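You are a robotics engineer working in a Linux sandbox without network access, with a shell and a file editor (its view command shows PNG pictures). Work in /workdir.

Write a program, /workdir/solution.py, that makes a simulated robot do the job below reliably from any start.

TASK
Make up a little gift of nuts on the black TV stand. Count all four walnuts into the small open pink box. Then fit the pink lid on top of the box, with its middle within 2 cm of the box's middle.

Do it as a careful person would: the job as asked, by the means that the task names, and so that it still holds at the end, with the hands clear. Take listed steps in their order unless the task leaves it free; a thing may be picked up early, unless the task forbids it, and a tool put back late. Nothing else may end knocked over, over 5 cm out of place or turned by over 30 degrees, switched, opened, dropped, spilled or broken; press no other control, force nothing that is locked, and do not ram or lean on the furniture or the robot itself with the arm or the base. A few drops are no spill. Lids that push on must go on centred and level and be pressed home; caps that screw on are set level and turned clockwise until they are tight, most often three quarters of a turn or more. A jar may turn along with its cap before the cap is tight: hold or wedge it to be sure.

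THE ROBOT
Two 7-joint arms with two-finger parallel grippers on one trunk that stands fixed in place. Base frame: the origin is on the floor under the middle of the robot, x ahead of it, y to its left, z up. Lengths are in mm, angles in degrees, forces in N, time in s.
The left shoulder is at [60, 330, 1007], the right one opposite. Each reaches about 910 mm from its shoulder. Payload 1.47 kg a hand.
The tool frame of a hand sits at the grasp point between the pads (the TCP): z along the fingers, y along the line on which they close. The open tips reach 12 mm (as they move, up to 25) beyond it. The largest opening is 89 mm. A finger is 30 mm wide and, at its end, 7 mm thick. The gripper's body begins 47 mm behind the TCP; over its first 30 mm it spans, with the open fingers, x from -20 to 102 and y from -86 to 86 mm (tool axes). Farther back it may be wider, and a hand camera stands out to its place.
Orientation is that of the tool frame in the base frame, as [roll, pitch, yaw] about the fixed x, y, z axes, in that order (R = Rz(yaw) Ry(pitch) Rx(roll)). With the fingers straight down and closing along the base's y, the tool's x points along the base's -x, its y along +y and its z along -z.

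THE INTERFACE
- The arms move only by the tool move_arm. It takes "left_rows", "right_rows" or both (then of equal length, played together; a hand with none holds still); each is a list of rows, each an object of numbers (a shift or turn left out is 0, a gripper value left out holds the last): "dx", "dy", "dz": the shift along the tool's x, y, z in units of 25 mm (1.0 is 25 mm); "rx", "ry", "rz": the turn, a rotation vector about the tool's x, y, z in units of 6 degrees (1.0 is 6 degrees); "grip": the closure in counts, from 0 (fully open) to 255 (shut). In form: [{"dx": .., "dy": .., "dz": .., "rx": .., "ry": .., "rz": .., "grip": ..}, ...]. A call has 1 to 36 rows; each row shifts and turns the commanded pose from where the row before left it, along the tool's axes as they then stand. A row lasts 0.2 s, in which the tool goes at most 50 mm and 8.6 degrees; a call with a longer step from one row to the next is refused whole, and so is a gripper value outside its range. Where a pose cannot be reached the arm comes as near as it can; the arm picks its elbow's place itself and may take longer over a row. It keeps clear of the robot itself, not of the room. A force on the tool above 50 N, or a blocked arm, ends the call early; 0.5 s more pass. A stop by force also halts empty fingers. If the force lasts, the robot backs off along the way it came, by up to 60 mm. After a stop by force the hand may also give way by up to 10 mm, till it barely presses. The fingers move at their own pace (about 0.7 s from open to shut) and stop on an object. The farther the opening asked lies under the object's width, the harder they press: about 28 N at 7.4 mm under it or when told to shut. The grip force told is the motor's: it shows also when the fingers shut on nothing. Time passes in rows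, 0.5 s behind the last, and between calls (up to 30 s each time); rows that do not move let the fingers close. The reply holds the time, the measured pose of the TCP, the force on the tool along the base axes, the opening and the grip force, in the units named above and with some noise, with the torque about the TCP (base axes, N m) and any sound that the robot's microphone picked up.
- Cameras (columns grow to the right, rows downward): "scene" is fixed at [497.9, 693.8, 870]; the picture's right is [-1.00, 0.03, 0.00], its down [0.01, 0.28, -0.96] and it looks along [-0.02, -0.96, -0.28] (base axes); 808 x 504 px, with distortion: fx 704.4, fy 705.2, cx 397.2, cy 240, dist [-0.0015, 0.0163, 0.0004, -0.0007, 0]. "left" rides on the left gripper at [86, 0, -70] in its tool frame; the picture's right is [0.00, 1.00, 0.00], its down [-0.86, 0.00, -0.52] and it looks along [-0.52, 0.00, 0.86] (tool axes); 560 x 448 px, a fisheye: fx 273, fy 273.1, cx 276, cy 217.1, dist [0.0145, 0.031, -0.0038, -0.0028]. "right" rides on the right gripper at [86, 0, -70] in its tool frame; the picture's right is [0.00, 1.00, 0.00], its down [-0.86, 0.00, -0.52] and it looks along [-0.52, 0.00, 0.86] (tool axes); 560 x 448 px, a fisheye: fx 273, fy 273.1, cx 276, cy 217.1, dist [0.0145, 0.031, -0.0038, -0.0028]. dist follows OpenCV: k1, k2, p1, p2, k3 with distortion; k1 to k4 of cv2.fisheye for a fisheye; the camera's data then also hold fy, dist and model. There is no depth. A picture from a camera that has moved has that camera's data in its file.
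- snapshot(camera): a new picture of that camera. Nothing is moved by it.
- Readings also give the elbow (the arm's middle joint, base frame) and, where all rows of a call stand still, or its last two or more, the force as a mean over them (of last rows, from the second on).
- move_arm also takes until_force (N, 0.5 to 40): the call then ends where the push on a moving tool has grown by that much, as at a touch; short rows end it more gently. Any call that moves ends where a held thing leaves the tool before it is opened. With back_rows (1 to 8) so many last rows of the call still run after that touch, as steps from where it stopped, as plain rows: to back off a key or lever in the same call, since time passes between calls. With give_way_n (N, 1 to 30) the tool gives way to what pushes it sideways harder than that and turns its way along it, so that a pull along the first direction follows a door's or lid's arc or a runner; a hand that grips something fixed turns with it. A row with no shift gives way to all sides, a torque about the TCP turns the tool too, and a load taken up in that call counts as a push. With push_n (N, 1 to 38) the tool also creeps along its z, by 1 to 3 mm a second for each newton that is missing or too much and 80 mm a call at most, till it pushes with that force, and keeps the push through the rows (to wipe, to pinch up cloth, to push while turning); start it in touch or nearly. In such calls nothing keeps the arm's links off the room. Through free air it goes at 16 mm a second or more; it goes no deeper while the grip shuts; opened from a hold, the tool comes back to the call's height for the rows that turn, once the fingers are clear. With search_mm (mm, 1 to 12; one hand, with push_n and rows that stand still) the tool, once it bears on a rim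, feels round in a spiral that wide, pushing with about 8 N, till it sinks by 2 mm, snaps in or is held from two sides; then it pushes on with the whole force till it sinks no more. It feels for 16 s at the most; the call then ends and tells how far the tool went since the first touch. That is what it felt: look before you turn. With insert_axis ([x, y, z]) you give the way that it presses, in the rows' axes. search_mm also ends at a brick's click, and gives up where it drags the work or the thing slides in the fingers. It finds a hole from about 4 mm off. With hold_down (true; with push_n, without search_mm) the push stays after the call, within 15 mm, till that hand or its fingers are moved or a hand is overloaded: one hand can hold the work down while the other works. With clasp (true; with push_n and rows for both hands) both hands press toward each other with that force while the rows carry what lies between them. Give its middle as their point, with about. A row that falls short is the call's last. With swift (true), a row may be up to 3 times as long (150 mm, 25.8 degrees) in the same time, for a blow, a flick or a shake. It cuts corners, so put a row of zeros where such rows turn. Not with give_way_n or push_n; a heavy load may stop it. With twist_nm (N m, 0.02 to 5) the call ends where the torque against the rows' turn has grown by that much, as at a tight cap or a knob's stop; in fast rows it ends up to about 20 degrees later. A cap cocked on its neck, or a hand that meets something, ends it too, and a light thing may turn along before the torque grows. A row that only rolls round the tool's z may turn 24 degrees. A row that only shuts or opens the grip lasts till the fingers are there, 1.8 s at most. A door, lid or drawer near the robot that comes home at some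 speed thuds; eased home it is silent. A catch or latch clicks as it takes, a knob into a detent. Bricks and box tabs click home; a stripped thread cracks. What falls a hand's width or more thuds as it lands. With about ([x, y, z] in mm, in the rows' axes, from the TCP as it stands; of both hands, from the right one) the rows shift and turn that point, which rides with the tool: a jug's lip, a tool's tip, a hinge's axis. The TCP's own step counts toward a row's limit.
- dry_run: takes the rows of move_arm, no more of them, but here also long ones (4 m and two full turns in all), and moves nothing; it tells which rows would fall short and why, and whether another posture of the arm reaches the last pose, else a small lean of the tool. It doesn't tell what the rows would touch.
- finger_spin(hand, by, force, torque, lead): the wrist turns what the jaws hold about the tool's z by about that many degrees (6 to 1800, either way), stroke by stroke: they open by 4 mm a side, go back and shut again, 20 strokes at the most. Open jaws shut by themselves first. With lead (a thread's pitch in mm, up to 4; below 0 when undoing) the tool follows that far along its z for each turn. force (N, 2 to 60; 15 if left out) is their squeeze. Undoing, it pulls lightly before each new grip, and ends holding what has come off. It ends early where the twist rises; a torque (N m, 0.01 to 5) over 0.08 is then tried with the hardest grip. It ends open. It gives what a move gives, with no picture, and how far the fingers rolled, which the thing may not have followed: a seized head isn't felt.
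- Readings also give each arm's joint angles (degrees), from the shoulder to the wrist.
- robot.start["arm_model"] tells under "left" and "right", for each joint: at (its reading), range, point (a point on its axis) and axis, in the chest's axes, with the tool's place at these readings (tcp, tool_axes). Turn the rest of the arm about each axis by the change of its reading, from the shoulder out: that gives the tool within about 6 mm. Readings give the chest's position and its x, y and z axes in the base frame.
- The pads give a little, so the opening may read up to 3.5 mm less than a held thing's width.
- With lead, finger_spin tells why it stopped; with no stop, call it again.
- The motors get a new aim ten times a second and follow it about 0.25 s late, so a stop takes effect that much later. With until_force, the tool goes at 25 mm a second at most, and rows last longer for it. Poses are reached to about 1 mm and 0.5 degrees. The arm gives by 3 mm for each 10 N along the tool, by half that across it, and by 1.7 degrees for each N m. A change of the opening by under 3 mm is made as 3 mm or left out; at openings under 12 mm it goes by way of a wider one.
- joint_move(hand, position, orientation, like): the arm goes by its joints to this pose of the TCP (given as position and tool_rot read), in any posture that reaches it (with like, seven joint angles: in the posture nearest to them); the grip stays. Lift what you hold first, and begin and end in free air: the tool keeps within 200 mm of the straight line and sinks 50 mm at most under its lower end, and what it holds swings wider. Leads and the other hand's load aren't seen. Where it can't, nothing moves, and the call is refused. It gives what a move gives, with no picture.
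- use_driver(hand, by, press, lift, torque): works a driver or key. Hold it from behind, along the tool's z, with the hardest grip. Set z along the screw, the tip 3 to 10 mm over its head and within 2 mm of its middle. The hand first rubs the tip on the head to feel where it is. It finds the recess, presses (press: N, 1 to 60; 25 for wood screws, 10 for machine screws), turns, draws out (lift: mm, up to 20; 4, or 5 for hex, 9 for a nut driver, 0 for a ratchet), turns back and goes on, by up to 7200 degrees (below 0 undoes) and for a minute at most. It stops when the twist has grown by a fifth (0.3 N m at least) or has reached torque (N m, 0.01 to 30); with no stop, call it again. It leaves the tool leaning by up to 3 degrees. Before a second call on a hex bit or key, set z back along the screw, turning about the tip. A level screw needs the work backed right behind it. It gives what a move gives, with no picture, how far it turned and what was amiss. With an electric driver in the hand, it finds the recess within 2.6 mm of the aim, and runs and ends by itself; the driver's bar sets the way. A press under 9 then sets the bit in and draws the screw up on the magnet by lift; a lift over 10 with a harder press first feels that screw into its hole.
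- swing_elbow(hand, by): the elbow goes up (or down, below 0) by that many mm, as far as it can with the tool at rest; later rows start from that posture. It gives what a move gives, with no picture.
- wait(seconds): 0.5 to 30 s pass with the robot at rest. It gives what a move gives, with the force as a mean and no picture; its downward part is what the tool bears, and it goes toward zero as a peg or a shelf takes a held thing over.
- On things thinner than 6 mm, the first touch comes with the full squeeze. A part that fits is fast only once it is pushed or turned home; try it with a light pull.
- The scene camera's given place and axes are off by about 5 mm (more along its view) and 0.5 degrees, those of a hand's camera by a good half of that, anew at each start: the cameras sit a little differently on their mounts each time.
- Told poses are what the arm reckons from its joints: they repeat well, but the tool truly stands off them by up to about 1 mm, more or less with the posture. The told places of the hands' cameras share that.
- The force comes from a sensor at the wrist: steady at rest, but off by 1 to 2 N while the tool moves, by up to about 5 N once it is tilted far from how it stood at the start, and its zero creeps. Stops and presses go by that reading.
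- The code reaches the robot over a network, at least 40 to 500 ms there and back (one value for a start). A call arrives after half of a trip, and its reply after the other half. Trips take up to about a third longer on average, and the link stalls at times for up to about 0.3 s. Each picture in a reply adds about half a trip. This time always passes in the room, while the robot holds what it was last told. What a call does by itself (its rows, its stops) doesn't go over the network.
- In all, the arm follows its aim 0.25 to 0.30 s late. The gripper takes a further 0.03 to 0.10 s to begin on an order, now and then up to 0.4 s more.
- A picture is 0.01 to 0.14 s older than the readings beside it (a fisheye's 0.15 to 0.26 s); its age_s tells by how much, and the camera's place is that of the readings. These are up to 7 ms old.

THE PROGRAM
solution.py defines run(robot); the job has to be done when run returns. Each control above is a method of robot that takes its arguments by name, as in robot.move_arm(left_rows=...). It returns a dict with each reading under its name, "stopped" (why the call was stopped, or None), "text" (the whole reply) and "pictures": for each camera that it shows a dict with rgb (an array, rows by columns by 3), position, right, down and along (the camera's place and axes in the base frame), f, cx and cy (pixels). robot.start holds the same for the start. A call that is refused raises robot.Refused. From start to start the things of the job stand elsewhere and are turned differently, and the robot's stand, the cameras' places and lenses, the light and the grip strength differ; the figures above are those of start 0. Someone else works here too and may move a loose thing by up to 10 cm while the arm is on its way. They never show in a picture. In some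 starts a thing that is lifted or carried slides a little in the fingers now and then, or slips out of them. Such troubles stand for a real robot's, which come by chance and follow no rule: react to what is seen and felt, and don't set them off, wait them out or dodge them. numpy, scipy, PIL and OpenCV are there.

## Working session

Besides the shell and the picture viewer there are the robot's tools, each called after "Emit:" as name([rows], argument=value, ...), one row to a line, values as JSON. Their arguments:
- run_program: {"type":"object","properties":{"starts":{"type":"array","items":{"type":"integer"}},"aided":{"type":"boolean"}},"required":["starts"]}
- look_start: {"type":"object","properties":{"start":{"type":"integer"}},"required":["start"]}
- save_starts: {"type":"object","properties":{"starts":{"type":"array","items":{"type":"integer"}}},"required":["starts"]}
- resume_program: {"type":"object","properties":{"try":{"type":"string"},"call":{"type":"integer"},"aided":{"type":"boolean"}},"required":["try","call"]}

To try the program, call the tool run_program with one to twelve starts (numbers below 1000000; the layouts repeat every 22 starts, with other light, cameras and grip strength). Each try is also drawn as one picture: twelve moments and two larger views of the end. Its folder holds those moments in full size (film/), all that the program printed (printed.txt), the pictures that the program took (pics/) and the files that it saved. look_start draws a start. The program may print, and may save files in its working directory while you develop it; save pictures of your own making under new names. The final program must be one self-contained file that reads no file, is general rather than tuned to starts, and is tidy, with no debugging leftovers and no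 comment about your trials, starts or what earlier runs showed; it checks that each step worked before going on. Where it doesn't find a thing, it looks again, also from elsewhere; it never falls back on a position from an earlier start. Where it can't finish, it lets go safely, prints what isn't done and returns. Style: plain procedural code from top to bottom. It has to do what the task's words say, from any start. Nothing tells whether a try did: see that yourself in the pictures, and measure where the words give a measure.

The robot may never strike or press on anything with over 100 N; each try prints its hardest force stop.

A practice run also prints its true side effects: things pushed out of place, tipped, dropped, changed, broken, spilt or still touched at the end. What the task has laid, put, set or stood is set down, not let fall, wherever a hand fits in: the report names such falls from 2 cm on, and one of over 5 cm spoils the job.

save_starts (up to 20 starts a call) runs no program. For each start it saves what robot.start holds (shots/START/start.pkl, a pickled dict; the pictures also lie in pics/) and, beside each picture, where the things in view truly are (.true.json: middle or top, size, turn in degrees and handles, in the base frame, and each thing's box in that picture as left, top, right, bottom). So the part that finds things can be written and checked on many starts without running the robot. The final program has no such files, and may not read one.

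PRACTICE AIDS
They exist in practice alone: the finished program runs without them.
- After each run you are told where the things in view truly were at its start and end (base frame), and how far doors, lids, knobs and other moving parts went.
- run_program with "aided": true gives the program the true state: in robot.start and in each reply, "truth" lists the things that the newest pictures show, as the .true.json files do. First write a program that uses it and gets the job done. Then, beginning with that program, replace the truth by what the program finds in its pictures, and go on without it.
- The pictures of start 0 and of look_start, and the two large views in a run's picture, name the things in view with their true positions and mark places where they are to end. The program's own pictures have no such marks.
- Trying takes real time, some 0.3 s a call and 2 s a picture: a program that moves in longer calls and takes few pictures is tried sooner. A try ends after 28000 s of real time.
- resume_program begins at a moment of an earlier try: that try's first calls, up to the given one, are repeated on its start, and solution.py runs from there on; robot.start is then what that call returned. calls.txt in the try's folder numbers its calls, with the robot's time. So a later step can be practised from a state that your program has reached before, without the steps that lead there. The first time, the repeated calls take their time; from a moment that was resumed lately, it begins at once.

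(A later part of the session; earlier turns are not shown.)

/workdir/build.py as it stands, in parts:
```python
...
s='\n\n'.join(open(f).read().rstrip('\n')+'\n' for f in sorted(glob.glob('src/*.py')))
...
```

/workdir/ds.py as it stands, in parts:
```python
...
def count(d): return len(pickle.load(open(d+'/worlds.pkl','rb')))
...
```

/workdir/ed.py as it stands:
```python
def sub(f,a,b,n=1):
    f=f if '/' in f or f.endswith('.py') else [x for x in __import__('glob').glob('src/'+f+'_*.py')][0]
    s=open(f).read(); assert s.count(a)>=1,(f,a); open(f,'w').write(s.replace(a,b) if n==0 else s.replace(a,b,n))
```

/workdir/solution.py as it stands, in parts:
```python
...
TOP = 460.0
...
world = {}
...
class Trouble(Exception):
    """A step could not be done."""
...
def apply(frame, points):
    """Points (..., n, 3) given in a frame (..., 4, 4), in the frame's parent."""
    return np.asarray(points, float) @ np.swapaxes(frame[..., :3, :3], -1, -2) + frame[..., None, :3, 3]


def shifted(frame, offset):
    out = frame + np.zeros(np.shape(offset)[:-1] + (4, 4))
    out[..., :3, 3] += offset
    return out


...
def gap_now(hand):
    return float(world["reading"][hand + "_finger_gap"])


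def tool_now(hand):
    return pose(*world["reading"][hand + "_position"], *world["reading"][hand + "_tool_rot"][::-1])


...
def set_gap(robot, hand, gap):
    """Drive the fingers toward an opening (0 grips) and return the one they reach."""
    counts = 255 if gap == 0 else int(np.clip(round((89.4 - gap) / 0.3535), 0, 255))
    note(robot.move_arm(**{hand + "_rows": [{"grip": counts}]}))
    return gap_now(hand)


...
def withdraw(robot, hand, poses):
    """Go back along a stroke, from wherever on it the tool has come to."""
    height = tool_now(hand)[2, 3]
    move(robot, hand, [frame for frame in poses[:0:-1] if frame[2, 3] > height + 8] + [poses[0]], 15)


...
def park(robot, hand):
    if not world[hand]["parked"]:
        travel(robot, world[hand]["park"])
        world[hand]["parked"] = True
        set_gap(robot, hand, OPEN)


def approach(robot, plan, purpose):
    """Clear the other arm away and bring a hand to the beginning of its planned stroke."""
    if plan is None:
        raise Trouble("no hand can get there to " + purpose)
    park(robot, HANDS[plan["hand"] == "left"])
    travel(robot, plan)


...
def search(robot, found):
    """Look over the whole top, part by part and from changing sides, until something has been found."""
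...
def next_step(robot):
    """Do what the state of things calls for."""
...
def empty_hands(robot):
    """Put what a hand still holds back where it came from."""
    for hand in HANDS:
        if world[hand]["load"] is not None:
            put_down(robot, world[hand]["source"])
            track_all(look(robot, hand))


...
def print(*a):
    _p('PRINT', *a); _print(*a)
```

Emit:
run_program(starts=[300,301,302,303,304,305,306,307,308,309,310,311])

```text
start 300: the program ran to its end; ended at 370 s after 244 calls; force stops 0; side effects: none; picture: runs/036_start300/film.png
truly, at the start (base frame, mm): walnut middle [714.0, -49.0, 487.0], turned -135.0 degrees; bead box middle [570.0, 211.0, 498.0], turned -154.0 degrees; walnut middle [651.0, -42.0, 487.0], turned -135.0 degrees; walnut middle [686.0, 21.0, 487.0], turned -135.0 degrees; walnut middle [639.0, 45.0, 487.0], turned 19.0 degrees; bead box lid middle [687.0, 304.0, 468.0], turned 75.0 degrees; glass paperweight middle [710.0, -186.0, 491.0], turned -69.0 degrees; pedestal bowl middle [818.0, -129.0, 537.0], turned -69.0 degrees; tablet case middle [669.0, -4.0, 466.0], turned -61.0 degrees; old telephone handset middle [799.0, -275.0, 504.0], turned -57.0 degrees; slim telephone middle [799.0, -275.0, 475.0], turned -57.0 degrees
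truly, at the end (base frame, mm): bead box middle [575.0, 208.0, 498.0], turned -153.0 degrees; bead box lid middle [576.0, 208.0, 532.0], turned 27.0 degrees; small photo frame middle [250.0, 629.0, 1096.0], turned -45.0 degrees; keepsake plaque middle [126.0, 689.0, 1094.0], turned -49.0 degrees
truly, parts that move: disc tray slides from 0 (shut) to 135 (open) mm: 0 at the start, 0 to 0 on the way, 0 at the end; disc player eject button slides from 0 (shut) to 2 (open) mm: -0 at the start, -0 to -0 on the way, -0 at the end
Done: the walnuts are in the box and the lid is pressed home.

start 301: the program ran to its end; ended at 564 s after 334 calls; force stops 0; side effects: none; picture: runs/036_start301/film.png
truly, at the start (base frame, mm): walnut middle [679.0, -156.0, 487.0], turned -135.0 degrees; bead box middle [655.0, 230.0, 498.0], turned 22.0 degrees; walnut middle [615.0, -148.0, 487.0], turned -135.0 degrees; walnut middle [651.0, -85.0, 487.0], turned -135.0 degrees; walnut middle [590.0, -103.0, 487.0], turned 136.0 degrees; bead box lid middle [528.0, 134.0, 468.0], turned 159.0 degrees
truly, at the end (base frame, mm): bead box middle [661.0, 235.0, 498.0], turned 23.0 degrees; bead box lid middle [662.0, 234.0, 532.0], turned -157.0 degrees; small photo frame middle [215.0, 523.0, 1096.0], turned -45.0 degrees
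truly, parts that move: disc tray slides from 0 (shut) to 135 (open) mm: 0 at the start, 0 to 0 on the way, 0 at the end; disc player eject button slides from 0 (shut) to 2 (open) mm: -0 at the start, -0 to -0 on the way, -0 at the end; disc player play button slides from 0 (shut) to 2 (open) mm: -0 at the start, -0 to -0 on the way, -0 at the end
Setback: the box is not where it was.
Setback: the box is not where it was.
Setback: the lid is not where it was.
Done: the walnuts are in the box and the lid is pressed home.

start 302: the program ran to its end; ended at 399 s after 243 calls; force stops 0; side effects: none; picture: runs/036_start302/film.png
truly, at the start (base frame, mm): walnut middle [679.0, -155.0, 487.0], turned -135.0 degrees; bead box middle [686.0, 51.0, 498.0], turned -93.0 degrees; walnut middle [615.0, -148.0, 487.0], turned -135.0 degrees; walnut middle [651.0, -85.0, 487.0], turned -135.0 degrees; walnut middle [594.0, -71.0, 487.0], turned -135.0 degrees; bead box lid middle [602.0, 157.0, 468.0], turned -127.0 degrees; tablet case middle [633.0, -110.0, 466.0], turned -61.0 degrees; glass paperweight middle [674.0, -292.0, 491.0], turned -69.0 degrees; pedestal bowl middle [783.0, -235.0, 537.0], turned -69.0 degrees
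truly, at the end (base frame, mm): walnut middle [677.0, 55.0, 498.0], turned 116.0 degrees; bead box middle [677.0, 54.0, 498.0], turned -116.0 degrees; walnut middle [699.0, 62.0, 479.0], turned 99.0 degrees; walnut middle [682.0, 29.0, 479.0], turned -176.0 degrees; bead box lid middle [678.0, 55.0, 532.0], turned -116.0 degrees
truly, parts that move: disc player eject button slides from 0 (shut) to 2 (open) mm: -0 at the start, -0 to -0 on the way, -0 at the end; disc tray slides from 0 (shut) to 135 (open) mm: 0 at the start, 0 to 0 on the way, 0 at the end
Done: the walnuts are in the box and the lid is pressed home.

start 303: the program ran to its end; ended at 385 s after 227 calls; force stops 0; side effects: none; picture: runs/036_start303/film.png
truly, at the start (base frame, mm): walnut middle [643.0, -120.0, 487.0], turned -135.0 degrees; bead box middle [496.0, 162.0, 498.0], turned 95.0 degrees; walnut middle [580.0, -113.0, 487.0], turned -135.0 degrees; walnut middle [615.0, -49.0, 487.0], turned -135.0 degrees; walnut middle [549.0, -29.0, 487.0], turned 147.0 degrees; bead box lid middle [579.0, 244.0, 468.0], turned 43.0 degrees; glass paperweight middle [639.0, -257.0, 491.0], turned -69.0 degrees; pedestal bowl middle [747.0, -199.0, 537.0], turned -69.0 degrees; tablet case middle [598.0, -75.0, 466.0], turned -61.0 degrees; old telephone handset middle [729.0, -346.0, 504.0], turned -57.0 degrees; slim telephone middle [729.0, -346.0, 475.0], turned -57.0 degrees; book middle [656.0, -128.0, 335.0], turned 23.0 degrees
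truly, at the end (base frame, mm): bead box middle [490.0, 159.0, 498.0], turned 95.0 degrees; bead box lid middle [490.0, 158.0, 532.0], turned 95.0 degrees
truly, parts that move: disc tray slides from 0 (shut) to 135 (open) mm: 0 at the start, 0 to 0 on the way, 0 at the end
Setback: the lid is not where it was.
Done: the walnuts are in the box and the lid is pressed home.

start 304: the program ran to its end; ended at 303 s after 206 calls; force stops 0; side effects: none; picture: runs/036_start304/film.png
truly, at the start (base frame, mm): walnut middle [643.0, -120.0, 487.0], turned -135.0 degrees; bead box middle [620.0, 172.0, 498.0], turned 127.0 degrees; walnut middle [580.0, -113.0, 487.0], turned -135.0 degrees; walnut middle [615.0, -49.0, 487.0], turned -135.0 degrees; walnut middle [538.0, -40.0, 487.0], turned -114.0 degrees; bead box lid middle [499.0, 221.0, 468.0], turned -95.0 degrees; glass paperweight middle [639.0, -257.0, 491.0], turned -69.0 degrees; tablet case middle [598.0, -75.0, 466.0], turned -61.0 degrees; pedestal bowl middle [747.0, -199.0, 537.0], turned -69.0 degrees; old telephone handset middle [729.0, -346.0, 504.0], turned -57.0 degrees; slim telephone middle [729.0, -346.0, 475.0], turned -57.0 degrees
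truly, at the end (base frame, mm): bead box middle [629.0, 168.0, 498.0], turned 127.0 degrees; bead box lid middle [629.0, 167.0, 532.0], turned 127.0 degrees
truly, parts that move: disc tray slides from 0 (shut) to 135 (open) mm: 0 at the start, 0 to 0 on the way, 0 at the end
Done: the walnuts are in the box and the lid is pressed home.

start 305: the program ran to its end; ended at 394 s after 238 calls; force stops 0; side effects: none; picture: runs/036_start305/film.png
truly, at the start (base frame, mm): walnut middle [643.0, -120.0, 487.0], turned -135.0 degrees; bead box middle [651.0, 92.0, 498.0], turned 51.0 degrees; walnut middle [580.0, -113.0, 487.0], turned -135.0 degrees; walnut middle [615.0, -49.0, 487.0], turned -135.0 degrees; walnut middle [568.0, -26.0, 487.0], turned 67.0 degrees; bead box lid middle [519.0, 72.0, 468.0], turned 140.0 degrees; glass paperweight middle [639.0, -257.0, 491.0], turned -69.0 degrees; pedestal bowl middle [747.0, -199.0, 537.0], turned -69.0 degrees; tablet case middle [598.0, -75.0, 466.0], turned -61.0 degrees; old telephone handset middle [729.0, -346.0, 504.0], turned -57.0 degrees; slim telephone middle [729.0, -346.0, 475.0], turned -57.0 degrees
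truly, at the end (base frame, mm): bead box middle [656.0, 101.0, 498.0], turned 52.0 degrees; bead box lid middle [656.0, 101.0, 532.0], turned -129.0 degrees; small photo frame middle [180.0, 559.0, 1096.0], turned -45.0 degrees
truly, parts that move: disc tray slides from 0 (shut) to 135 (open) mm: 0 at the start, 0 to 0 on the way, 0 at the end
Done: the walnuts are in the box and the lid is pressed home.

start 306: the program ran to its end; ended at 331 s after 205 calls; force stops 0; side effects: none; picture: runs/036_start306/film.png
truly, at the start (base frame, mm): walnut middle [643.0, -120.0, 487.0], turned -135.0 degrees; bead box middle [486.0, 236.0, 498.0], turned -58.0 degrees; walnut middle [580.0, -113.0, 487.0], turned -135.0 degrees; walnut middle [615.0, -49.0, 487.0], turned -135.0 degrees; walnut middle [569.0, -15.0, 487.0], turned 32.0 degrees; bead box lid middle [683.0, 164.0, 468.0], turned -10.0 degrees; tablet case middle [598.0, -75.0, 466.0], turned -61.0 degrees; glass paperweight middle [639.0, -257.0, 491.0], turned -69.0 degrees; pedestal bowl middle [747.0, -199.0, 537.0], turned -69.0 degrees; old telephone handset middle [729.0, -346.0, 504.0], turned -57.0 degrees
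truly, at the end (base frame, mm): bead box middle [487.0, 244.0, 498.0], turned -58.0 degrees; bead box lid middle [488.0, 245.0, 532.0], turned 122.0 degrees
truly, parts that move: disc tray slides from 0 (shut) to 135 (open) mm: 0 at the start, 0 to 0 on the way, 0 at the end
Done: the walnuts are in the box and the lid is pressed home.

start 307: the program ran to its end; ended at 360 s after 256 calls; force stops 0; side effects: none; picture: runs/036_start307/film.png
truly, at the start (base frame, mm): walnut middle [420.0, -340.0, 487.0], turned 180.0 degrees; bead box middle [534.0, -91.0, 498.0], turned 16.0 degrees; walnut middle [380.0, -290.0, 487.0], turned 180.0 degrees; walnut middle [450.0, -270.0, 487.0], turned 180.0 degrees; walnut middle [452.0, -218.0, 487.0], turned -45.0 degrees; bead box lid middle [673.0, -89.0, 468.0], turned 10.0 degrees; old telephone handset middle [320.0, -560.0, 504.0], turned -102.0 degrees; slim telephone middle [320.0, -560.0, 475.0], turned -102.0 degrees; glass paperweight middle [320.0, -434.0, 491.0], turned -114.0 degrees; pedestal bowl middle [437.0, -470.0, 537.0], turned -114.0 degrees; tablet case middle [420.0, -276.0, 466.0], turned -106.0 degrees
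truly, at the end (base frame, mm): walnut middle [567.0, -101.0, 480.0], turned 156.0 degrees; bead box middle [540.0, -91.0, 498.0], turned 16.0 degrees; walnut middle [532.0, -75.0, 509.0], turned -164.0 degrees; walnut middle [534.0, -111.0, 479.0], turned -3.0 degrees; bead box lid middle [541.0, -91.0, 532.0], turned 16.0 degrees; small photo frame middle [572.0, 468.0, 1096.0], turned -90.0 degrees; pedestal bowl middle [437.0, -470.0, 537.0], turned -114.0 degrees; glass paperweight middle [320.0, -434.0, 491.0], turned -114.0 degrees; old telephone handset middle [320.0, -560.0, 504.0], turned -102.0 degrees
truly, parts that move: disc tray slides from 0 (shut) to 135 (open) mm: 0 at the start, 0 to 0 on the way, 0 at the end
Done: the walnuts are in the box and the lid is pressed home.

start 308: the program ran to its end; ended at 333 s after 216 calls; force stops 0; side effects: none; picture: runs/036_start308/film.png
truly, at the start (base frame, mm): walnut middle [470.0, -290.0, 487.0], turned 180.0 degrees; bead box middle [569.0, -20.0, 498.0], turned 153.0 degrees; walnut middle [430.0, -240.0, 487.0], turned 180.0 degrees; walnut middle [500.0, -220.0, 487.0], turned 180.0 degrees; walnut middle [470.0, -170.0, 487.0], turned 180.0 degrees; bead box lid middle [707.0, 25.0, 468.0], turned 36.0 degrees; old telephone handset middle [370.0, -510.0, 504.0], turned -102.0 degrees; slim telephone middle [370.0, -510.0, 475.0], turned -102.0 degrees; glass paperweight middle [370.0, -384.0, 491.0], turned -114.0 degrees; pedestal bowl middle [487.0, -420.0, 537.0], turned -114.0 degrees
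truly, at the end (base frame, mm): bead box middle [578.0, -22.0, 498.0], turned 153.0 degrees; bead box lid middle [579.0, -23.0, 532.0], turned 153.0 degrees; old telephone handset middle [370.0, -510.0, 504.0], turned -102.0 degrees; pedestal bowl middle [487.0, -420.0, 537.0], turned -114.0 degrees; glass paperweight middle [370.0, -384.0, 491.0], turned -114.0 degrees
truly, parts that move: disc tray slides from 0 (shut) to 135 (open) mm: 0 at the start, 0 to 0 on the way, 0 at the end; disc player play button slides from 0 (shut) to 2 (open) mm: -0 at the start, -0 to -0 on the way, -0 at the end
Done: the walnuts are in the box and the lid is pressed home.

start 309: the program ran to its end; ended at 411 s after 240 calls; force stops 0; side effects: none; picture: runs/036_start309/film.png
truly, at the start (base frame, mm): walnut middle [679.0, -155.0, 487.0], turned -135.0 degrees; bead box middle [523.0, 198.0, 498.0], turned 47.0 degrees; walnut middle [615.0, -148.0, 487.0], turned -135.0 degrees; walnut middle [651.0, -85.0, 487.0], turned -135.0 degrees; walnut middle [594.0, -71.0, 487.0], turned -135.0 degrees; bead box lid middle [672.0, 185.0, 468.0], turned 139.0 degrees; tablet case middle [633.0, -110.0, 466.0], turned -61.0 degrees; glass paperweight middle [674.0, -292.0, 491.0], turned -69.0 degrees; pedestal bowl middle [783.0, -235.0, 537.0], turned -69.0 degrees
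truly, at the end (base frame, mm): bead box middle [531.0, 198.0, 498.0], turned 48.0 degrees; bead box lid middle [532.0, 198.0, 532.0], turned -132.0 degrees
truly, parts that move: disc tray slides from 0 (shut) to 135 (open) mm: 0 at the start, 0 to 0 on the way, 0 at the end
Setback: the lid is not where it was.
Done: the walnuts are in the box and the lid is pressed home.

start 310: the program ran to its end; ended at 691 s after 384 calls; force stops 0; side effects: none; picture: runs/036_start310/film.png
truly, at the start (base frame, mm): walnut middle [679.0, -156.0, 487.0], turned -135.0 degrees; bead box middle [733.0, 187.0, 498.0], turned 71.0 degrees; walnut middle [615.0, -148.0, 487.0], turned -135.0 degrees; walnut middle [630.0, -45.0, 487.0], turned -97.0 degrees; walnut middle [588.0, -105.0, 487.0], turned 37.0 degrees; bead box lid middle [620.0, 112.0, 468.0], turned -118.0 degrees
truly, at the end (base frame, mm): bead box middle [715.0, 194.0, 498.0], turned 48.0 degrees; bead box lid middle [716.0, 194.0, 532.0], turned -132.0 degrees; small photo frame middle [215.0, 523.0, 1096.0], turned -45.0 degrees
truly, parts that move: disc tray slides from 0 (shut) to 135 (open) mm: 0 at the start, 0 to 0 on the way, 0 at the end; disc player eject button slides from 0 (shut) to 2 (open) mm: -0 at the start, -0 to -0 on the way, -0 at the end; disc player play button slides from 0 (shut) to 2 (open) mm: -0 at the start, -0 to -0 on the way, -0 at the end
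Setback: the lid is not where it was.
Setback: no hand can get there to lay the lid on the box.
Setback: a thing slipped out of the fingers.
Setback: a thing slipped out of the fingers.
Done: the walnuts are in the box and the lid is pressed home.

start 311: the program ran to its end; ended at 462 s after 279 calls; force stops 0; side effects: none; picture: runs/036_start311/film.png
truly, at the start (base frame, mm): walnut middle [643.0, -49.0, 487.0], turned -135.0 degrees; bead box middle [631.0, 212.0, 498.0], turned 88.0 degrees; walnut middle [580.0, -42.0, 487.0], turned -135.0 degrees; walnut middle [615.0, 21.0, 487.0], turned -135.0 degrees; walnut middle [559.0, 35.0, 487.0], turned -135.0 degrees; bead box lid middle [530.0, 321.0, 468.0], turned 73.0 degrees; pedestal bowl middle [747.0, -129.0, 537.0], turned -69.0 degrees; glass paperweight middle [639.0, -186.0, 491.0], turned -69.0 degrees; old telephone handset middle [729.0, -275.0, 504.0], turned -57.0 degrees; slim telephone middle [729.0, -275.0, 475.0], turned -57.0 degrees; tablet case middle [598.0, -4.0, 466.0], turned -61.0 degrees
truly, at the end (base frame, mm): bead box middle [645.0, 215.0, 498.0], turned 87.0 degrees; bead box lid middle [646.0, 216.0, 532.0], turned 87.0 degrees; small photo frame middle [180.0, 629.0, 1096.0], turned -45.0 degrees
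truly, parts that move: disc tray slides from 0 (shut) to 135 (open) mm: 0 at the start, 0 to 0 on the way, 0 at the end; disc player play button slides from 0 (shut) to 2 (open) mm: -0 at the start, -0 to -0 on the way, -0 at the end; disc player eject button slides from 0 (shut) to 2 (open) mm: -0 at the start, -0 to -0 on the way, -0 at the end
Setback: the lid is not where it was.
Setback: the lid is not where it was.
Done: the walnuts are in the box and the lid is pressed home.
```

```bash
cd /workdir && ls runs | tail -13 && grep -nE "PRINT|SOUND|> (put_lid_on|slide_box|slide_lid|take_lid|lay_lid|box_nut|pick_nut|put_down|find_lid|search|close_box|tip_lid)|examine_lid [TF]|measure_hold|press_lid [TF]|inbox" runs/036_start310/log.txt | cut -c1-190
```

```text
035_start212
036_start300
036_start301
036_start302
036_start303
036_start304
036_start305
036_start306
036_start307
036_start308
036_start309
036_start310
036_start311
1:   0.0   = track_nuts [ 618.7 -148.4  487. ] [ 590.1 -104.2  487. ] [ 680.9 -150.9  487. ] inbox 0 
2:   0.0   = track_nuts [ 620.2 -155.   487. ] [ 591.  -110.1  487. ] [ 683.  -160.3  487. ] [631.8 -52.  487. ] inbox 0 
32:  57.5       = track_nuts [ 614.1 -147.5  487. ] [ 586.8 -104.   487. ] [ 674.8 -152.7  487. ] [629.7 -43.4 487. ] inbox 0 
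38:  68.2       = track_nuts [ 615.1 -148.2  487.3] [ 587.8 -103.9  487.2] [ 676.2 -154.   487.4] [630.7 -43.9 487.2] inbox 0 
41:  68.2   > pick_nut [630.7 -43.9 487.2] seat [-0.   0.  16.4] left cost 7 end (626.7 -42.4 503.1 | y-20.0 p-15.0 r180.0)
48:  80.3     = track_nuts [ 613.7 -148.4  487.7] [ 588.1 -103.7  487. ] [ 676.3 -154.6  487.4] [629.5 -44.2 487.5] inbox 0 
54:  91.5   > box_nut left
68: 115.0   = track_nuts [ 613.7 -148.4  487.7] [ 588.1 -103.7  487. ] [ 676.3 -154.6  487.3] inbox 0 
70: 115.0   > pick_nut [ 588.1 -103.7  487. ] seat [-0.   0.  16.4] left cost 9 end (587.2 -98.2 502.4 | y-80.0 p-20.0 r180.0)
77: 127.5     = track_nuts [ 613.4 -148.9  487.4] [ 587.2 -104.4  486.9] [ 676.7 -155.9  487.1] inbox 0 
83: 138.6   > box_nut left
97: 161.3   = track_nuts [ 613.4 -148.9  487.4] [ 676.7 -155.7  487.1] inbox 1 
99: 161.3   > pick_nut [ 613.4 -148.9  487.4] seat [ 2.4 -0.  16.4] left cost 33 end (609.3 -146.5 503.3 | y150.0 p25.0 r180.0)
106: 178.1     = track_nuts [ 615.5 -147.6  489.5] [ 677.8 -154.1  488.1] inbox 0 
112: 189.4   > box_nut left
126: 214.1   = track_nuts [ 677.8 -154.1  488.1] inbox 2 
149: 260.9   > pick_nut [ 677.8 -154.1  488.1] seat [ 5.6 -0.  16.4] right cost 43 end (672.2 -149.4 503.8 | y140.0 p44.0 r180.0)
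156: 270.1     = track_nuts [ 678.  -154.   487.5] inbox 0 
162: 281.3   > put_down 
172: 295.0   = track_nuts [589.4 -71.  487. ] inbox 0 
174: 295.0   > pick_nut [589.4 -71.  487. ] seat [ 0.  -0.  16.4] left cost 9 end (587.9 -68.5 503.2 | y120.0 p10.0 r180.0)
183: 317.1     = track_nuts [591.5 -73.  486.6] inbox 0 
189: 328.4   > box_nut left
203: 352.5   = track_nuts  inbox 1 
204: 352.5 > put_lid_on 
205: 352.5   > take_lid 
212: 362.0 PRINT Setback: the lid is not where it was.
213: 362.0 > put_lid_on 
214: 362.0   > take_lid 
223: 375.7   > lay_lid left
232: 377.1     = measure_hold (-10.4 1.7 23.6 | y0.3 p-36.7 r-179.6) lid (613.2 93.2 522.5 | y61.7 p-0.2 r0.4)  
249: 408.8     = measure_hold (-12.1 1.2 26.1 | y0.8 p-39.3 r-179.6) lid (654.2 91.4 599.4 | y-0.6 p-5.4 r0.9)  
254: 408.8 PRINT Setback: no hand can get there to lay the lid on the box.
255: 408.8 > put_down 
260: 420.1 PRINT Setback: a thing slipped out of the fingers.
261: 420.1 > find_lid 
274: 440.4   = examine_lid False None up0  box [1.4s]
275: 440.4   > search 
281: 450.3     = track_nuts  inbox 1 
293: 461.1     = examine_lid False (593.2 108.6 460.0 | y42.9 p-0.0 r-0.0) up0  box 
294: 461.1 > put_lid_on 
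295: 461.1   > slide_box 
309: 495.5     = track_nuts  inbox 1 
310: 495.5 > put_lid_on 
311: 495.5   > take_lid 
320: 522.7   > lay_lid left
329: 524.1     = measure_hold (-10.2 1.4 25.0 | y-0.4 p-36.8 r-179.4) lid (577.8 95.8 522.8 | y43.4 p-0.1 r0.5)  
335: 527.7 PRINT Setback: a thing slipped out of the fingers.
336: 527.7 > find_lid 
349: 544.5   = examine_lid False None up0  box [1.1s]
350: 544.5   > search 
356: 551.7     = track_nuts  inbox 1 
368: 562.1     = examine_lid True (568.0 72.8 464.6 | y49.1 p1.3 r0.1) up0  box 
369: 562.1 > put_lid_on 
370: 562.1   > take_lid 
379: 583.7   > lay_lid left
388: 585.1     = measure_hold (-14.6 1.4 26.3 | y0.8 p-40.3 r179.9) lid (555.6 54.4 518.8 | y48.9 p4.5 r0.6)  
401: 595.3     = measure_hold (-14.7 1.6 26.5 | y0.9 p-40.2 r180.0) lid (677.0 145.3 555.6 | y48.0 p0.0 r0.2)  
417: 621.0 > close_box 
429: 636.0   = examine_lid True (712.3 191.5 526.4 | y48.0 p-2.5 r0.3) up0  box [1.4s]
448: 667.7   = press_lid True 
461: 680.1   = examine_lid True (714.8 192.4 523.3 | y48.2 p0.1 r0.7) up0  box [1.2s]
464: 691.2 PRINT Done: the walnuts are in the box and the lid is pressed home.
```

View /workdir/runs/036_start310/film.png

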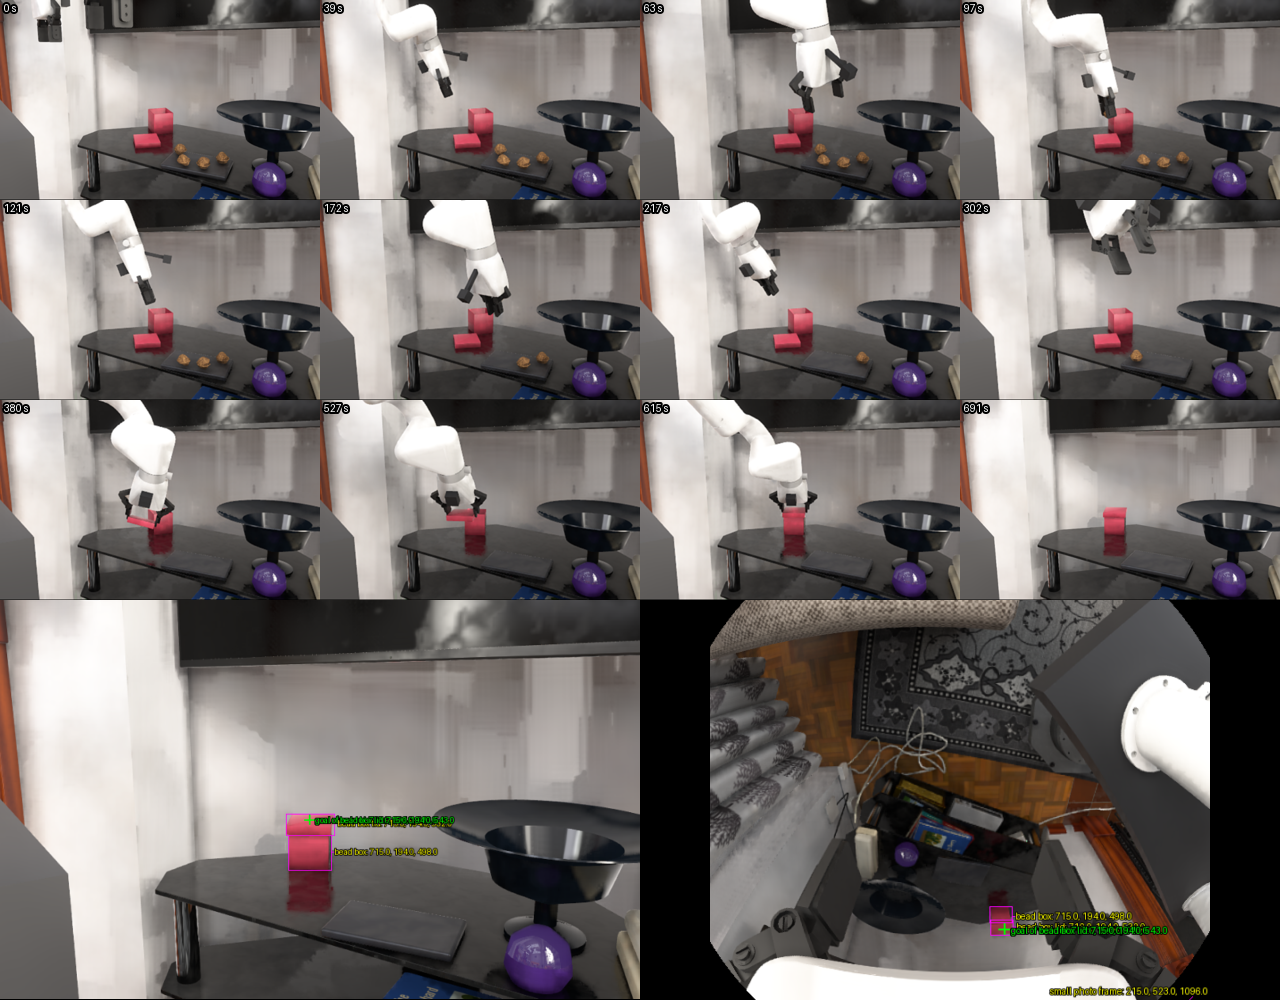

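```bash
cd /workdir && sed -n '214,262p;311,337p' runs/036_start310/log.txt | cut -c1-230; ls runs/036_start310; cat runs/036_start310/printed.txt | head
```

```text
 362.0   > take_lid 
 362.0     > approach take the lid left cost 4 end (618.9 107.3 485.5 | y62.0 p-37.0 r-180.0)
 362.0       = plan_route left legs 1 room 41 
 365.5     = look #32 (608.8 88.7 548.3 | y61.8 p-37.0 r-179.7) 
 365.5     = track lid True (621.9 112.7 460.0 | y62.0 p-0.0 r0.0) 
 367.9     = set_gap 89 -> 88.8 
 371.6     = move False 5 want [619.  107.2 485.5] at (619.9 106.7 486.6 | y62.2 p-36.9 r179.8) F [0.5, -0.6, 0.0] gap 88.8  
 373.6     = set_gap 0 -> 80.0 
 375.7     = move False  want [609.1  88.6 548.4] at (608.1 88.7 547.7 | y62.1 p-36.9 r179.9) F [-0.2, -0.2, 0.1] gap 80.0  
 375.7   > lay_lid left
 377.1     = look #33 (608.9 88.9 547.6 | y62.1 p-36.9 r179.8) 
 377.1       = fit_block 1 views share 0.93 worst 0.82 doubt 0.21 
 377.1       = fit_block 1 views share 0.26 worst 0.00 doubt 6.00 
 377.1       = fit_block 1 views share 0.26 worst 0.00 doubt 6.00 
 377.1       = fit_block 1 views share 0.15 worst 0.00 doubt 6.00 
 377.1       = fit_block 1 views share 0.26 worst 0.00 doubt 6.00 
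 377.1       = fit_block 1 views share 0.18 worst 0.00 doubt 6.00 
 377.1       = fit_block 1 views share 0.24 worst 0.00 doubt 6.00 
 377.1     = measure_hold (-10.4 1.7 23.6 | y0.3 p-36.7 r-179.6) lid (613.2 93.2 522.5 | y61.7 p-0.2 r0.4)  
 377.1     > approach lay the lid on the box left cost 21 end (725.8 191.1 549.1 | y-19.5 p-36.7 r179.2)
 377.1       = plan_route left legs 4 room 15 
 392.7     = look #34 (668.7 207.9 581.0 | y-19.5 p-36.9 r179.1) 
 392.7     = track box False (725.4 185.0 460.0 | y-20.3 p0.0 r0.0) 
 392.7     > approach have a look left cost 18 end (645.0 92.3 626.5 | y0.0 p-45.0 r180.0)
 392.7       = plan_route left legs 4 room 14 
 406.5     = look #35 (644.5 92.6 626.4 | y0.1 p-44.7 r179.9) 
 406.5     = track box True (732.5 186.7 460.0 | y-110.1 p0.0 r-0.0) 
 408.8     = look #36 (644.5 92.6 626.4 | y0.1 p-44.7 r179.9) 
 408.8       = fit_block 1 views share 1.00 worst 1.00 doubt 0.33 
 408.8       = fit_block 1 views share 0.19 worst 0.00 doubt 5.98 
 408.8       = fit_block 1 views share 0.17 worst 0.00 doubt 6.00 
 408.8       = fit_block 1 views share 0.19 worst 0.00 doubt 5.99 
 408.8       = fit_block 1 views share 0.15 worst 0.00 doubt 6.00 
 408.8       = fit_block 1 views share 0.16 worst 0.00 doubt 6.00 
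 408.8       = fit_block 1 views share 0.12 worst 0.00 doubt 6.00 
 408.8     = measure_hold (-12.1 1.2 26.1 | y0.8 p-39.3 r-179.6) lid (654.2 91.4 599.4 | y-0.6 p-5.4 r0.9)  
 408.8     > approach lay the lid on the box None
 408.8     ! approach Trouble('no hand can get there to lay the lid on the box')
 408.8   ! lay_lid Trouble('no hand can get there to lay the lid on the box')
 408.8 ! put_lid_on Trouble('no hand can get there to lay the lid on the box')
 408.8 PRINT Setback: no hand can get there to lay the lid on the box.
 408.8 > put_down 
 408.8   > approach put a thing down left cost 4 end (619.0 107.2 485.5 | y62.0 p-37.0 r-180.0)
 408.8     = plan_route left legs 4 room 31 
 420.1   ! approach Trouble('a thing slipped out of the fingers')
 420.1 ! put_down Trouble('a thing slipped out of the fingers')
 420.1 PRINT Setback: a thing slipped out of the fingers.
 420.1 > find_lid 
 420.1     > examine_lid 
 495.5   > take_lid 
 495.5     > approach take the lid left cost 11 end (587.0 105.9 485.5 | y42.6 p-37.0 r180.0)
 495.5       = plan_route left legs 4 room 15 
 512.2     = look #44 (571.8 92.3 548.0 | y42.9 p-37.1 r179.7) 
 512.2     = track lid True (591.7 110.2 460.0 | y42.9 p-0.0 r0.0) 
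 514.6     = set_gap 89 -> 88.8 
 518.4     = move False 5 want [587.1 106.  485.5] at (586.4 105.6 485.4 | y42.5 p-37.0 r-179.6) F [0.5, 0.1, 0.6] gap 88.8  
 520.4     = set_gap 0 -> 80.3 
 522.7     = move False  want [571.7  91.7 548.4] at (571.7 92.2 549.2 | y43.0 p-36.9 r-179.9) F [0.6, 0.4, 0.4] gap 80.3  
 522.7   > lay_lid left
 524.1     = look #45 (571.8 92.1 548.9 | y43.0 p-36.9 r-179.9) 
 524.1       = fit_block 1 views share 1.00 worst 1.00 doubt 0.20 
 524.1       = fit_block 1 views share 0.23 worst 0.00 doubt 6.00 
 524.1       = fit_block 1 views share 0.28 worst 0.00 doubt 6.00 
 524.1       = fit_block 1 views share 0.12 worst 0.00 doubt 6.00 
 524.1       = fit_block 1 views share 0.23 worst 0.00 doubt 6.00 
 524.1       = fit_block 1 views share 0.18 worst 0.00 doubt 6.00 
 524.1       = fit_block 1 views share 0.27 worst 0.00 doubt 6.00 
 524.1     = measure_hold (-10.2 1.4 25.0 | y-0.4 p-36.8 r-179.4) lid (577.8 95.8 522.8 | y43.4 p-0.1 r0.5)  
 524.1     > approach lay the lid on the box left cost 11 end (713.6 182.5 550.1 | y48.2 p-36.8 r179.5)
 524.1       = plan_route left legs 4 room 15 
 527.7     ! approach Trouble('a thing slipped out of the fingers')
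 527.7   ! lay_lid Trouble('a thing slipped out of the fingers')
 527.7 ! put_lid_on Trouble('a thing slipped out of the fingers')
 527.7 PRINT Setback: a thing slipped out of the fingers.
 527.7 > find_lid 
 527.7     > examine_lid 
calls.txt
film
film.png
log.txt
pics
printed.txt
solution.py
worlds.pkl
Setback: the lid is not where it was.
Setback: no hand can get there to lay the lid on the box.
Setback: a thing slipped out of the fingers.
Setback: a thing slipped out of the fingers.
Done: the walnuts are in the box and the lid is pressed home.
```

```bash
cd /workdir && for s in 300 301 302 303 304 305 306 307 308 309 310 311; do echo "$s: sounds $(grep -c SOUND runs/036_start$s/log.txt) slips $(grep -c slipped runs/036_start$s/log.txt) presses $(grep -c '= press_lid' runs/036_start$s/log.txt) maxF $(grep -o 'F \[[^]]*\]' runs/036_start$s/log.txt | tr -d 'F[]' | awk '{f=sqrt($1*$1+$2*$2+$3*$3); if(f>m)m=f} END{print m}')"; done; grep -h SOUND runs/036_*/log.txt | cut -c1-160 | sed 's/^ *[0-9.]* *//' | sort | uniq -c | sort -rn | head
```

```text
300: sounds 0 slips 0 presses 1 maxF 39.942
301: sounds 0 slips 0 presses 1 maxF 38.0412
302: sounds 0 slips 0 presses 1 maxF 34.0007
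303: sounds 0 slips 0 presses 1 maxF 37.8737
304: sounds 0 slips 0 presses 1 maxF 38.2062
305: sounds 0 slips 0 presses 1 maxF 37.0245
306: sounds 0 slips 0 presses 1 maxF 37.5133
307: sounds 0 slips 0 presses 1 maxF 39.2358
308: sounds 0 slips 0 presses 1 maxF 35.4261
309: sounds 0 slips 0 presses 1 maxF 42.2858
310: sounds 0 slips 7 presses 1 maxF 36.6553
311: sounds 0 slips 0 presses 2 maxF 39.2735
```

```bash
cd /workdir && python build.py final && python - <<'EOF'
import ast, re, collections
src = open('solution.py').read()
tree = ast.parse(src)
print('lines', src.count('\n'), 'too long', [i+1 for i,l in enumerate(src.split('\n')) if len(l) > 120], 'trailing ws', [i+1 for i,l in enumerate(src.split('\n')) if l != l.rstrip()])
loads = collections.Counter(n.id for n in ast.walk(tree) if isinstance(n, ast.Name) and isinstance(n.ctx, ast.Load))
top = []
for n in tree.body:
    if isinstance(n, (ast.FunctionDef, ast.ClassDef)): top.append(n.name)
    elif isinstance(n, ast.Assign): top += [t.id for t in n.targets if isinstance(t, ast.Name)]
    elif isinstance(n, (ast.Import, ast.ImportFrom)): top += [(a.asname or a.name) for a in n.names]
print('unused top', [t for t in top if not loads[t]], 'dups', [t for t,c in collections.Counter(top).items() if c>1])
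for f in ast.walk(tree):
    if isinstance(f, ast.FunctionDef):
        st = {n.id for n in ast.walk(f) if isinstance(n, ast.Name) and isinstance(n.ctx, ast.Store)} | {a.arg for a in f.args.args}
        ld = {n.id for n in ast.walk(f) if isinstance(n, ast.Name) and isinstance(n.ctx, ast.Load)}
        un = st - ld - {'_'}
        if un: print('unused local', f.name, un)
import builtins
allst = set(top) | set(dir(builtins))
for f in tree.body:
    if isinstance(f, ast.FunctionDef):
        st = {n.id for n in ast.walk(f) if isinstance(n, ast.Name) and isinstance(n.ctx, ast.Store)} | {a.arg for n in ast.walk(f) if isinstance(n, ast.arguments) for a in n.args + ([n.vararg] if n.vararg else []) + ([n.kwarg] if n.kwarg else [])} | {n.name for n in ast.walk(f) if isinstance(n, (ast.FunctionDef, ast.ExceptHandler)) and n.name}
        ld = {n.id for n in ast.walk(f) if isinstance(n, ast.Name) and isinstance(n.ctx, ast.Load)}
        if ld - st - allst: print('undefined', f.name, ld - st - allst)
keys = collections.Counter(re.findall(r'world\["(\w+)"\]', src)); print(dict(keys))
print([l for l in src.split('\n') if re.search(r'\btruth\b|open\(|debug|TODO|trial|earlier run|layout|pickle', l)])
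EOF
grep -n "^# ---" solution.py; grep -n -B3 -A1 "^# -------.* keeping track" solution.py; cat build.py
```

```text
1931 lines
lines 1930 too long [] trailing ws []
unused top ['run'] dups []
{'stand': 14, 'tray': 9, 'caution': 3, 'bowl': 8, 'ball': 5, 'nuts': 17, 'box': 43, 'lid': 28, 'upturned': 7, 'box_home': 6, 'boxed': 10, 'reading': 6, 'slips': 3, 'views': 2, 'surveyed': 3, 'corners': 1, 'lid_moves': 3, 'closed': 3}
[]
74:# ---------------------------------------------------------------- geometry
138:# ---------------------------------------------------------------- the arms
219:# ---------------------------------------------------------------- obstacles
322:# ---------------------------------------------------------------- planning
676:# ---------------------------------------------------------------- cameras
771:# ---------------------------------------------------------------- finding the furniture
837:# ---------------------------------------------------------------- finding box, lid and walnuts
1050:# ---------------------------------------------------------------- moving
1256:# ---------------------------------------------------------------- keeping track
1509:# ---------------------------------------------------------------- the walnuts
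1628:# ---------------------------------------------------------------- making room
1699:# ---------------------------------------------------------------- the lid
1861:# ---------------------------------------------------------------- the job
1253-    travel(robot, plan)
1254-
1255-
1256:# ---------------------------------------------------------------- keeping track
1257-
import sys,glob
s='\n\n'.join(open(f).read().rstrip('\n')+'\n' for f in sorted(glob.glob('src/*.py')))
if 'final' not in sys.argv: s+=open('dev.py').read()
open('solution.py','w').write(s); compile(s,'solution.py','exec'); print(len(s.split('\n')),'lines')
```

```bash
cd /workdir && python - <<'EOF'
from ed import sub
sub('h', '''def put_down(robot, plan):
    """Lower what the hand holds along a stroke until it rests, and let go of it."""
    hand, poses = plan["hand"], plan["poses"]
    approach(robot, plan, "put a thing down")
    try:
''', '''def lower_and_let_go(robot, hand, poses):
    """Lower what the hand holds along a stroke until it rests, and let go of it."""
    try:
''')
sub('h', '''        set_gap(robot, hand, gap_now(hand) + 14)
    finally:
        withdraw(robot, hand, poses)

''', '''        set_gap(robot, hand, gap_now(hand) + 14)
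    finally:
        withdraw(robot, hand, poses)


def put_down(robot, plan):
    approach(robot, plan, "put a thing down")
    lower_and_let_go(robot, plan["hand"], plan["poses"])

''')
sub('h', '''        except (Trouble, robot.Refused, np.linalg.LinAlgError) as trouble:
            print("Setback: %s." % trouble)
            setbacks.append(str(trouble))

''', '''        except (Trouble, robot.Refused, ValueError) as trouble:
            print("Setback: %s." % trouble)
            setbacks.append(str(trouble))


def clear_away(robot, hand):
    """Park a hand; what it could not put back is first set down right where it is."""
    if world[hand]["load"] is not None:
        tool, load = tool_now(hand), world[hand]["load"]
        depth = (apply(tool, load[:, :3])[:, 2] - load[:, 3]).min() - TOP + 3
        lower_and_let_go(robot, hand, shifted(tool, np.array([(0, 0, 0), (0, 0, 8 - depth), (0, 0, -depth)])))
    park(robot, hand)

''')
sub('h', '''            park(robot, hand)
        except (Trouble, robot.Refused) as trouble:
            print("The %s arm stays''', '''            clear_away(robot, hand)
        except (Trouble, robot.Refused) as trouble:
            print("The %s arm stays''')
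EOF
python build.py && cat >> solution.py <<'EOF'

def box_nut(robot, hand, seat):
    raise Trouble("forced")
def put_down(robot, plan):
    raise Trouble("forced put-back failure")
EOF
tail -5 solution.py
```

```text
2018 lines

def box_nut(robot, hand, seat):
    raise Trouble("forced")
def put_down(robot, plan):
    raise Trouble("forced put-back failure")
```

Emit:
run_program(starts=[304], aided=true)

```text
start 304: the program ran to its end; ended at 92 s after 53 calls; force stops 0; side effects: none; picture: runs/037_start304/film.png
truly, at the start (base frame, mm): walnut middle [643.0, -120.0, 487.0], turned -135.0 degrees; bead box middle [620.0, 172.0, 498.0], turned 127.0 degrees; walnut middle [580.0, -113.0, 487.0], turned -135.0 degrees; walnut middle [615.0, -49.0, 487.0], turned -135.0 degrees; walnut middle [538.0, -40.0, 487.0], turned -114.0 degrees; bead box lid middle [499.0, 221.0, 468.0], turned -95.0 degrees; glass paperweight middle [639.0, -257.0, 491.0], turned -69.0 degrees; tablet case middle [598.0, -75.0, 466.0], turned -61.0 degrees; pedestal bowl middle [747.0, -199.0, 537.0], turned -69.0 degrees; old telephone handset middle [729.0, -346.0, 504.0], turned -57.0 degrees; slim telephone middle [729.0, -346.0, 475.0], turned -57.0 degrees
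truly, at the end (base frame, mm): walnut middle [643.0, -120.0, 487.0], turned -135.0 degrees; bead box middle [620.0, 172.0, 498.0], turned 127.0 degrees; walnut middle [580.0, -113.0, 487.0], turned -135.0 degrees; walnut middle [615.0, -49.0, 487.0], turned -135.0 degrees; walnut middle [545.0, -38.0, 487.0], turned -113.0 degrees; bead box lid middle [499.0, 221.0, 468.0], turned -95.0 degrees
Setback: forced.
Setback: forced put-back failure.
Setback: forced put-back failure.
Setback: forced put-back failure.
Setback: forced put-back failure.
Setback: forced put-back failure.
Setback: forced put-back failure.
Setback: forced put-back failure.
Setback: forced put-back failure.
Setback: forced put-back failure.
Setback: forced put-back failure.
Setback: forced put-back failure.
Setback: forced put-back failure.
Setback: forced put-back failure.
Setback: forced put-back failure.
Setback: forced put-back failure.
Setback: forced put-back failure.
Setback: forced put-back failure.
Setback: forced put-back failure.
Setback: forced put-back failure.
Setback: forced put-back failure.
Setback: forced put-back failure.
Setback: forced put-back failure.
Setback: forced put-back failure.
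Setback: forced put-back failure.
Setback: forced put-back failure.
Setback: forced put-back failure.
Setback: forced put-back failure.
Setback: forced put-back failure.
Setback: forced put-back failure.
Setback: forced put-back failure.
Setback: forced put-back failure.
Setback: forced put-back failure.
Setback: forced put-back failure.
Setback: forced put-back failure.
Setback: forced put-back failure.
Setback: forced put-back failure.
Setback: forced put-back failure.
Setback: forced put-back failure.
Setback: forced put-back failure.
Setback: forced put-back failure.
Setback: forced put-back failure.
Setback: forced put-back failure.
Setback: forced put-back failure.
Setback: forced put-back failure.
Setback: forced put-back failure.
Setback: forced put-back failure.
Setback: forced put-back failure.
Setback: forced put-back failure.
Setback: forced put-back failure.
Setback: forced put-back failure.
Setback: forced put-back failure.
Setback: forced put-back failure.
Setback: forced put-back failure.
Setback: forced put-back failure.
Setback: forced put-back failure.
Setback: forced put-back failure.
Setback: forced put-back failure.
Not done: 0 of 4 walnuts are in the box, and the lid is not fitted.
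```

```bash
cd /workdir && python - <<'EOF'
from ed import sub
sub('h', '''        try:
            empty_hands(robot)
            if world["closed"] or len(setbacks) >= 18 or any(setbacks.count(kind) >= 6 for kind in setbacks):
                return
            next_step(robot)
        except (Trouble, robot.Refused, ValueError) as trouble:
            print("Setback: %s." % trouble)
            setbacks.append(str(trouble))
''', '''        over = world["closed"] or len(setbacks) >= 18 or any(setbacks.count(kind) >= 6 for kind in setbacks)
        try:
            empty_hands(robot)
            if not over:
                next_step(robot)
        except (Trouble, robot.Refused, ValueError) as trouble:
            print("Setback: %s." % trouble)
            setbacks.append(str(trouble))
        if over:
            return
''')
EOF
python build.py final && tail -62 solution.py && awk 'length>120' solution.py | wc -l && md5sum solution.py && cp solution.py final_candidate.py
```

```text
1945 lines
            raise Trouble("the box is not to be found")
    elif world["lid"] is None:
        find_lid(robot)
    elif on_box(world["lid"]):
        close_box(robot)
    elif world["boxed"] < NUT_COUNT and not world["nuts"]:
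        find_missing_nut(robot)
    elif world["boxed"] < NUT_COUNT or any(len(nut["sights"]) > 2 and not nut["tried"] for nut in world["nuts"]):
        shift_next_nut(robot)
    else:
        put_lid_on(robot)


def empty_hands(robot):
    """Put what a hand still holds back where it came from."""
    for hand in HANDS:
        if world[hand]["load"] is not None:
            put_down(robot, world[hand]["source"])
            track_all(look(robot, hand))


def work(robot):
    """Go on step by step until the box is closed, or the setbacks are too many or too much alike."""
    setbacks = []
    for _ in range(60):
        over = world["closed"] or len(setbacks) >= 18 or any(setbacks.count(kind) >= 6 for kind in setbacks)
        try:
            empty_hands(robot)
            if not over:
                next_step(robot)
        except (Trouble, robot.Refused, ValueError) as trouble:
            print("Setback: %s." % trouble)
            setbacks.append(str(trouble))
        if over:
            return


def clear_away(robot, hand):
    """Park a hand; what it could not put back is first set down right where it is."""
    if world[hand]["load"] is not None:
        tool, load = tool_now(hand), world[hand]["load"]
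        depth = (apply(tool, load[:, :3])[:, 2] - load[:, 3]).min() - TOP + 3
        lower_and_let_go(robot, hand, shifted(tool, np.array([(0, 0, 0), (0, 0, 8 - depth), (0, 0, -depth)])))
    park(robot, hand)


def run(robot):
    try:
        get_bearings(robot)
    except (Trouble, robot.Refused) as trouble:
        print("Nothing is done: %s." % trouble)
        return
    work(robot)
    for hand in HANDS:
        try:
            clear_away(robot, hand)
        except (Trouble, robot.Refused) as trouble:
            print("The %s arm stays where it is: %s." % (hand, trouble))
    if world["closed"]:
        print("Done: the walnuts are in the box and the lid is pressed home.")
    else:
        print("Not done: %d of %d walnuts are in the box, and the lid is not fitted." % (world["boxed"], NUT_COUNT))
0
34e6c97440ba6fa0627a736679f12fed  solution.py
```

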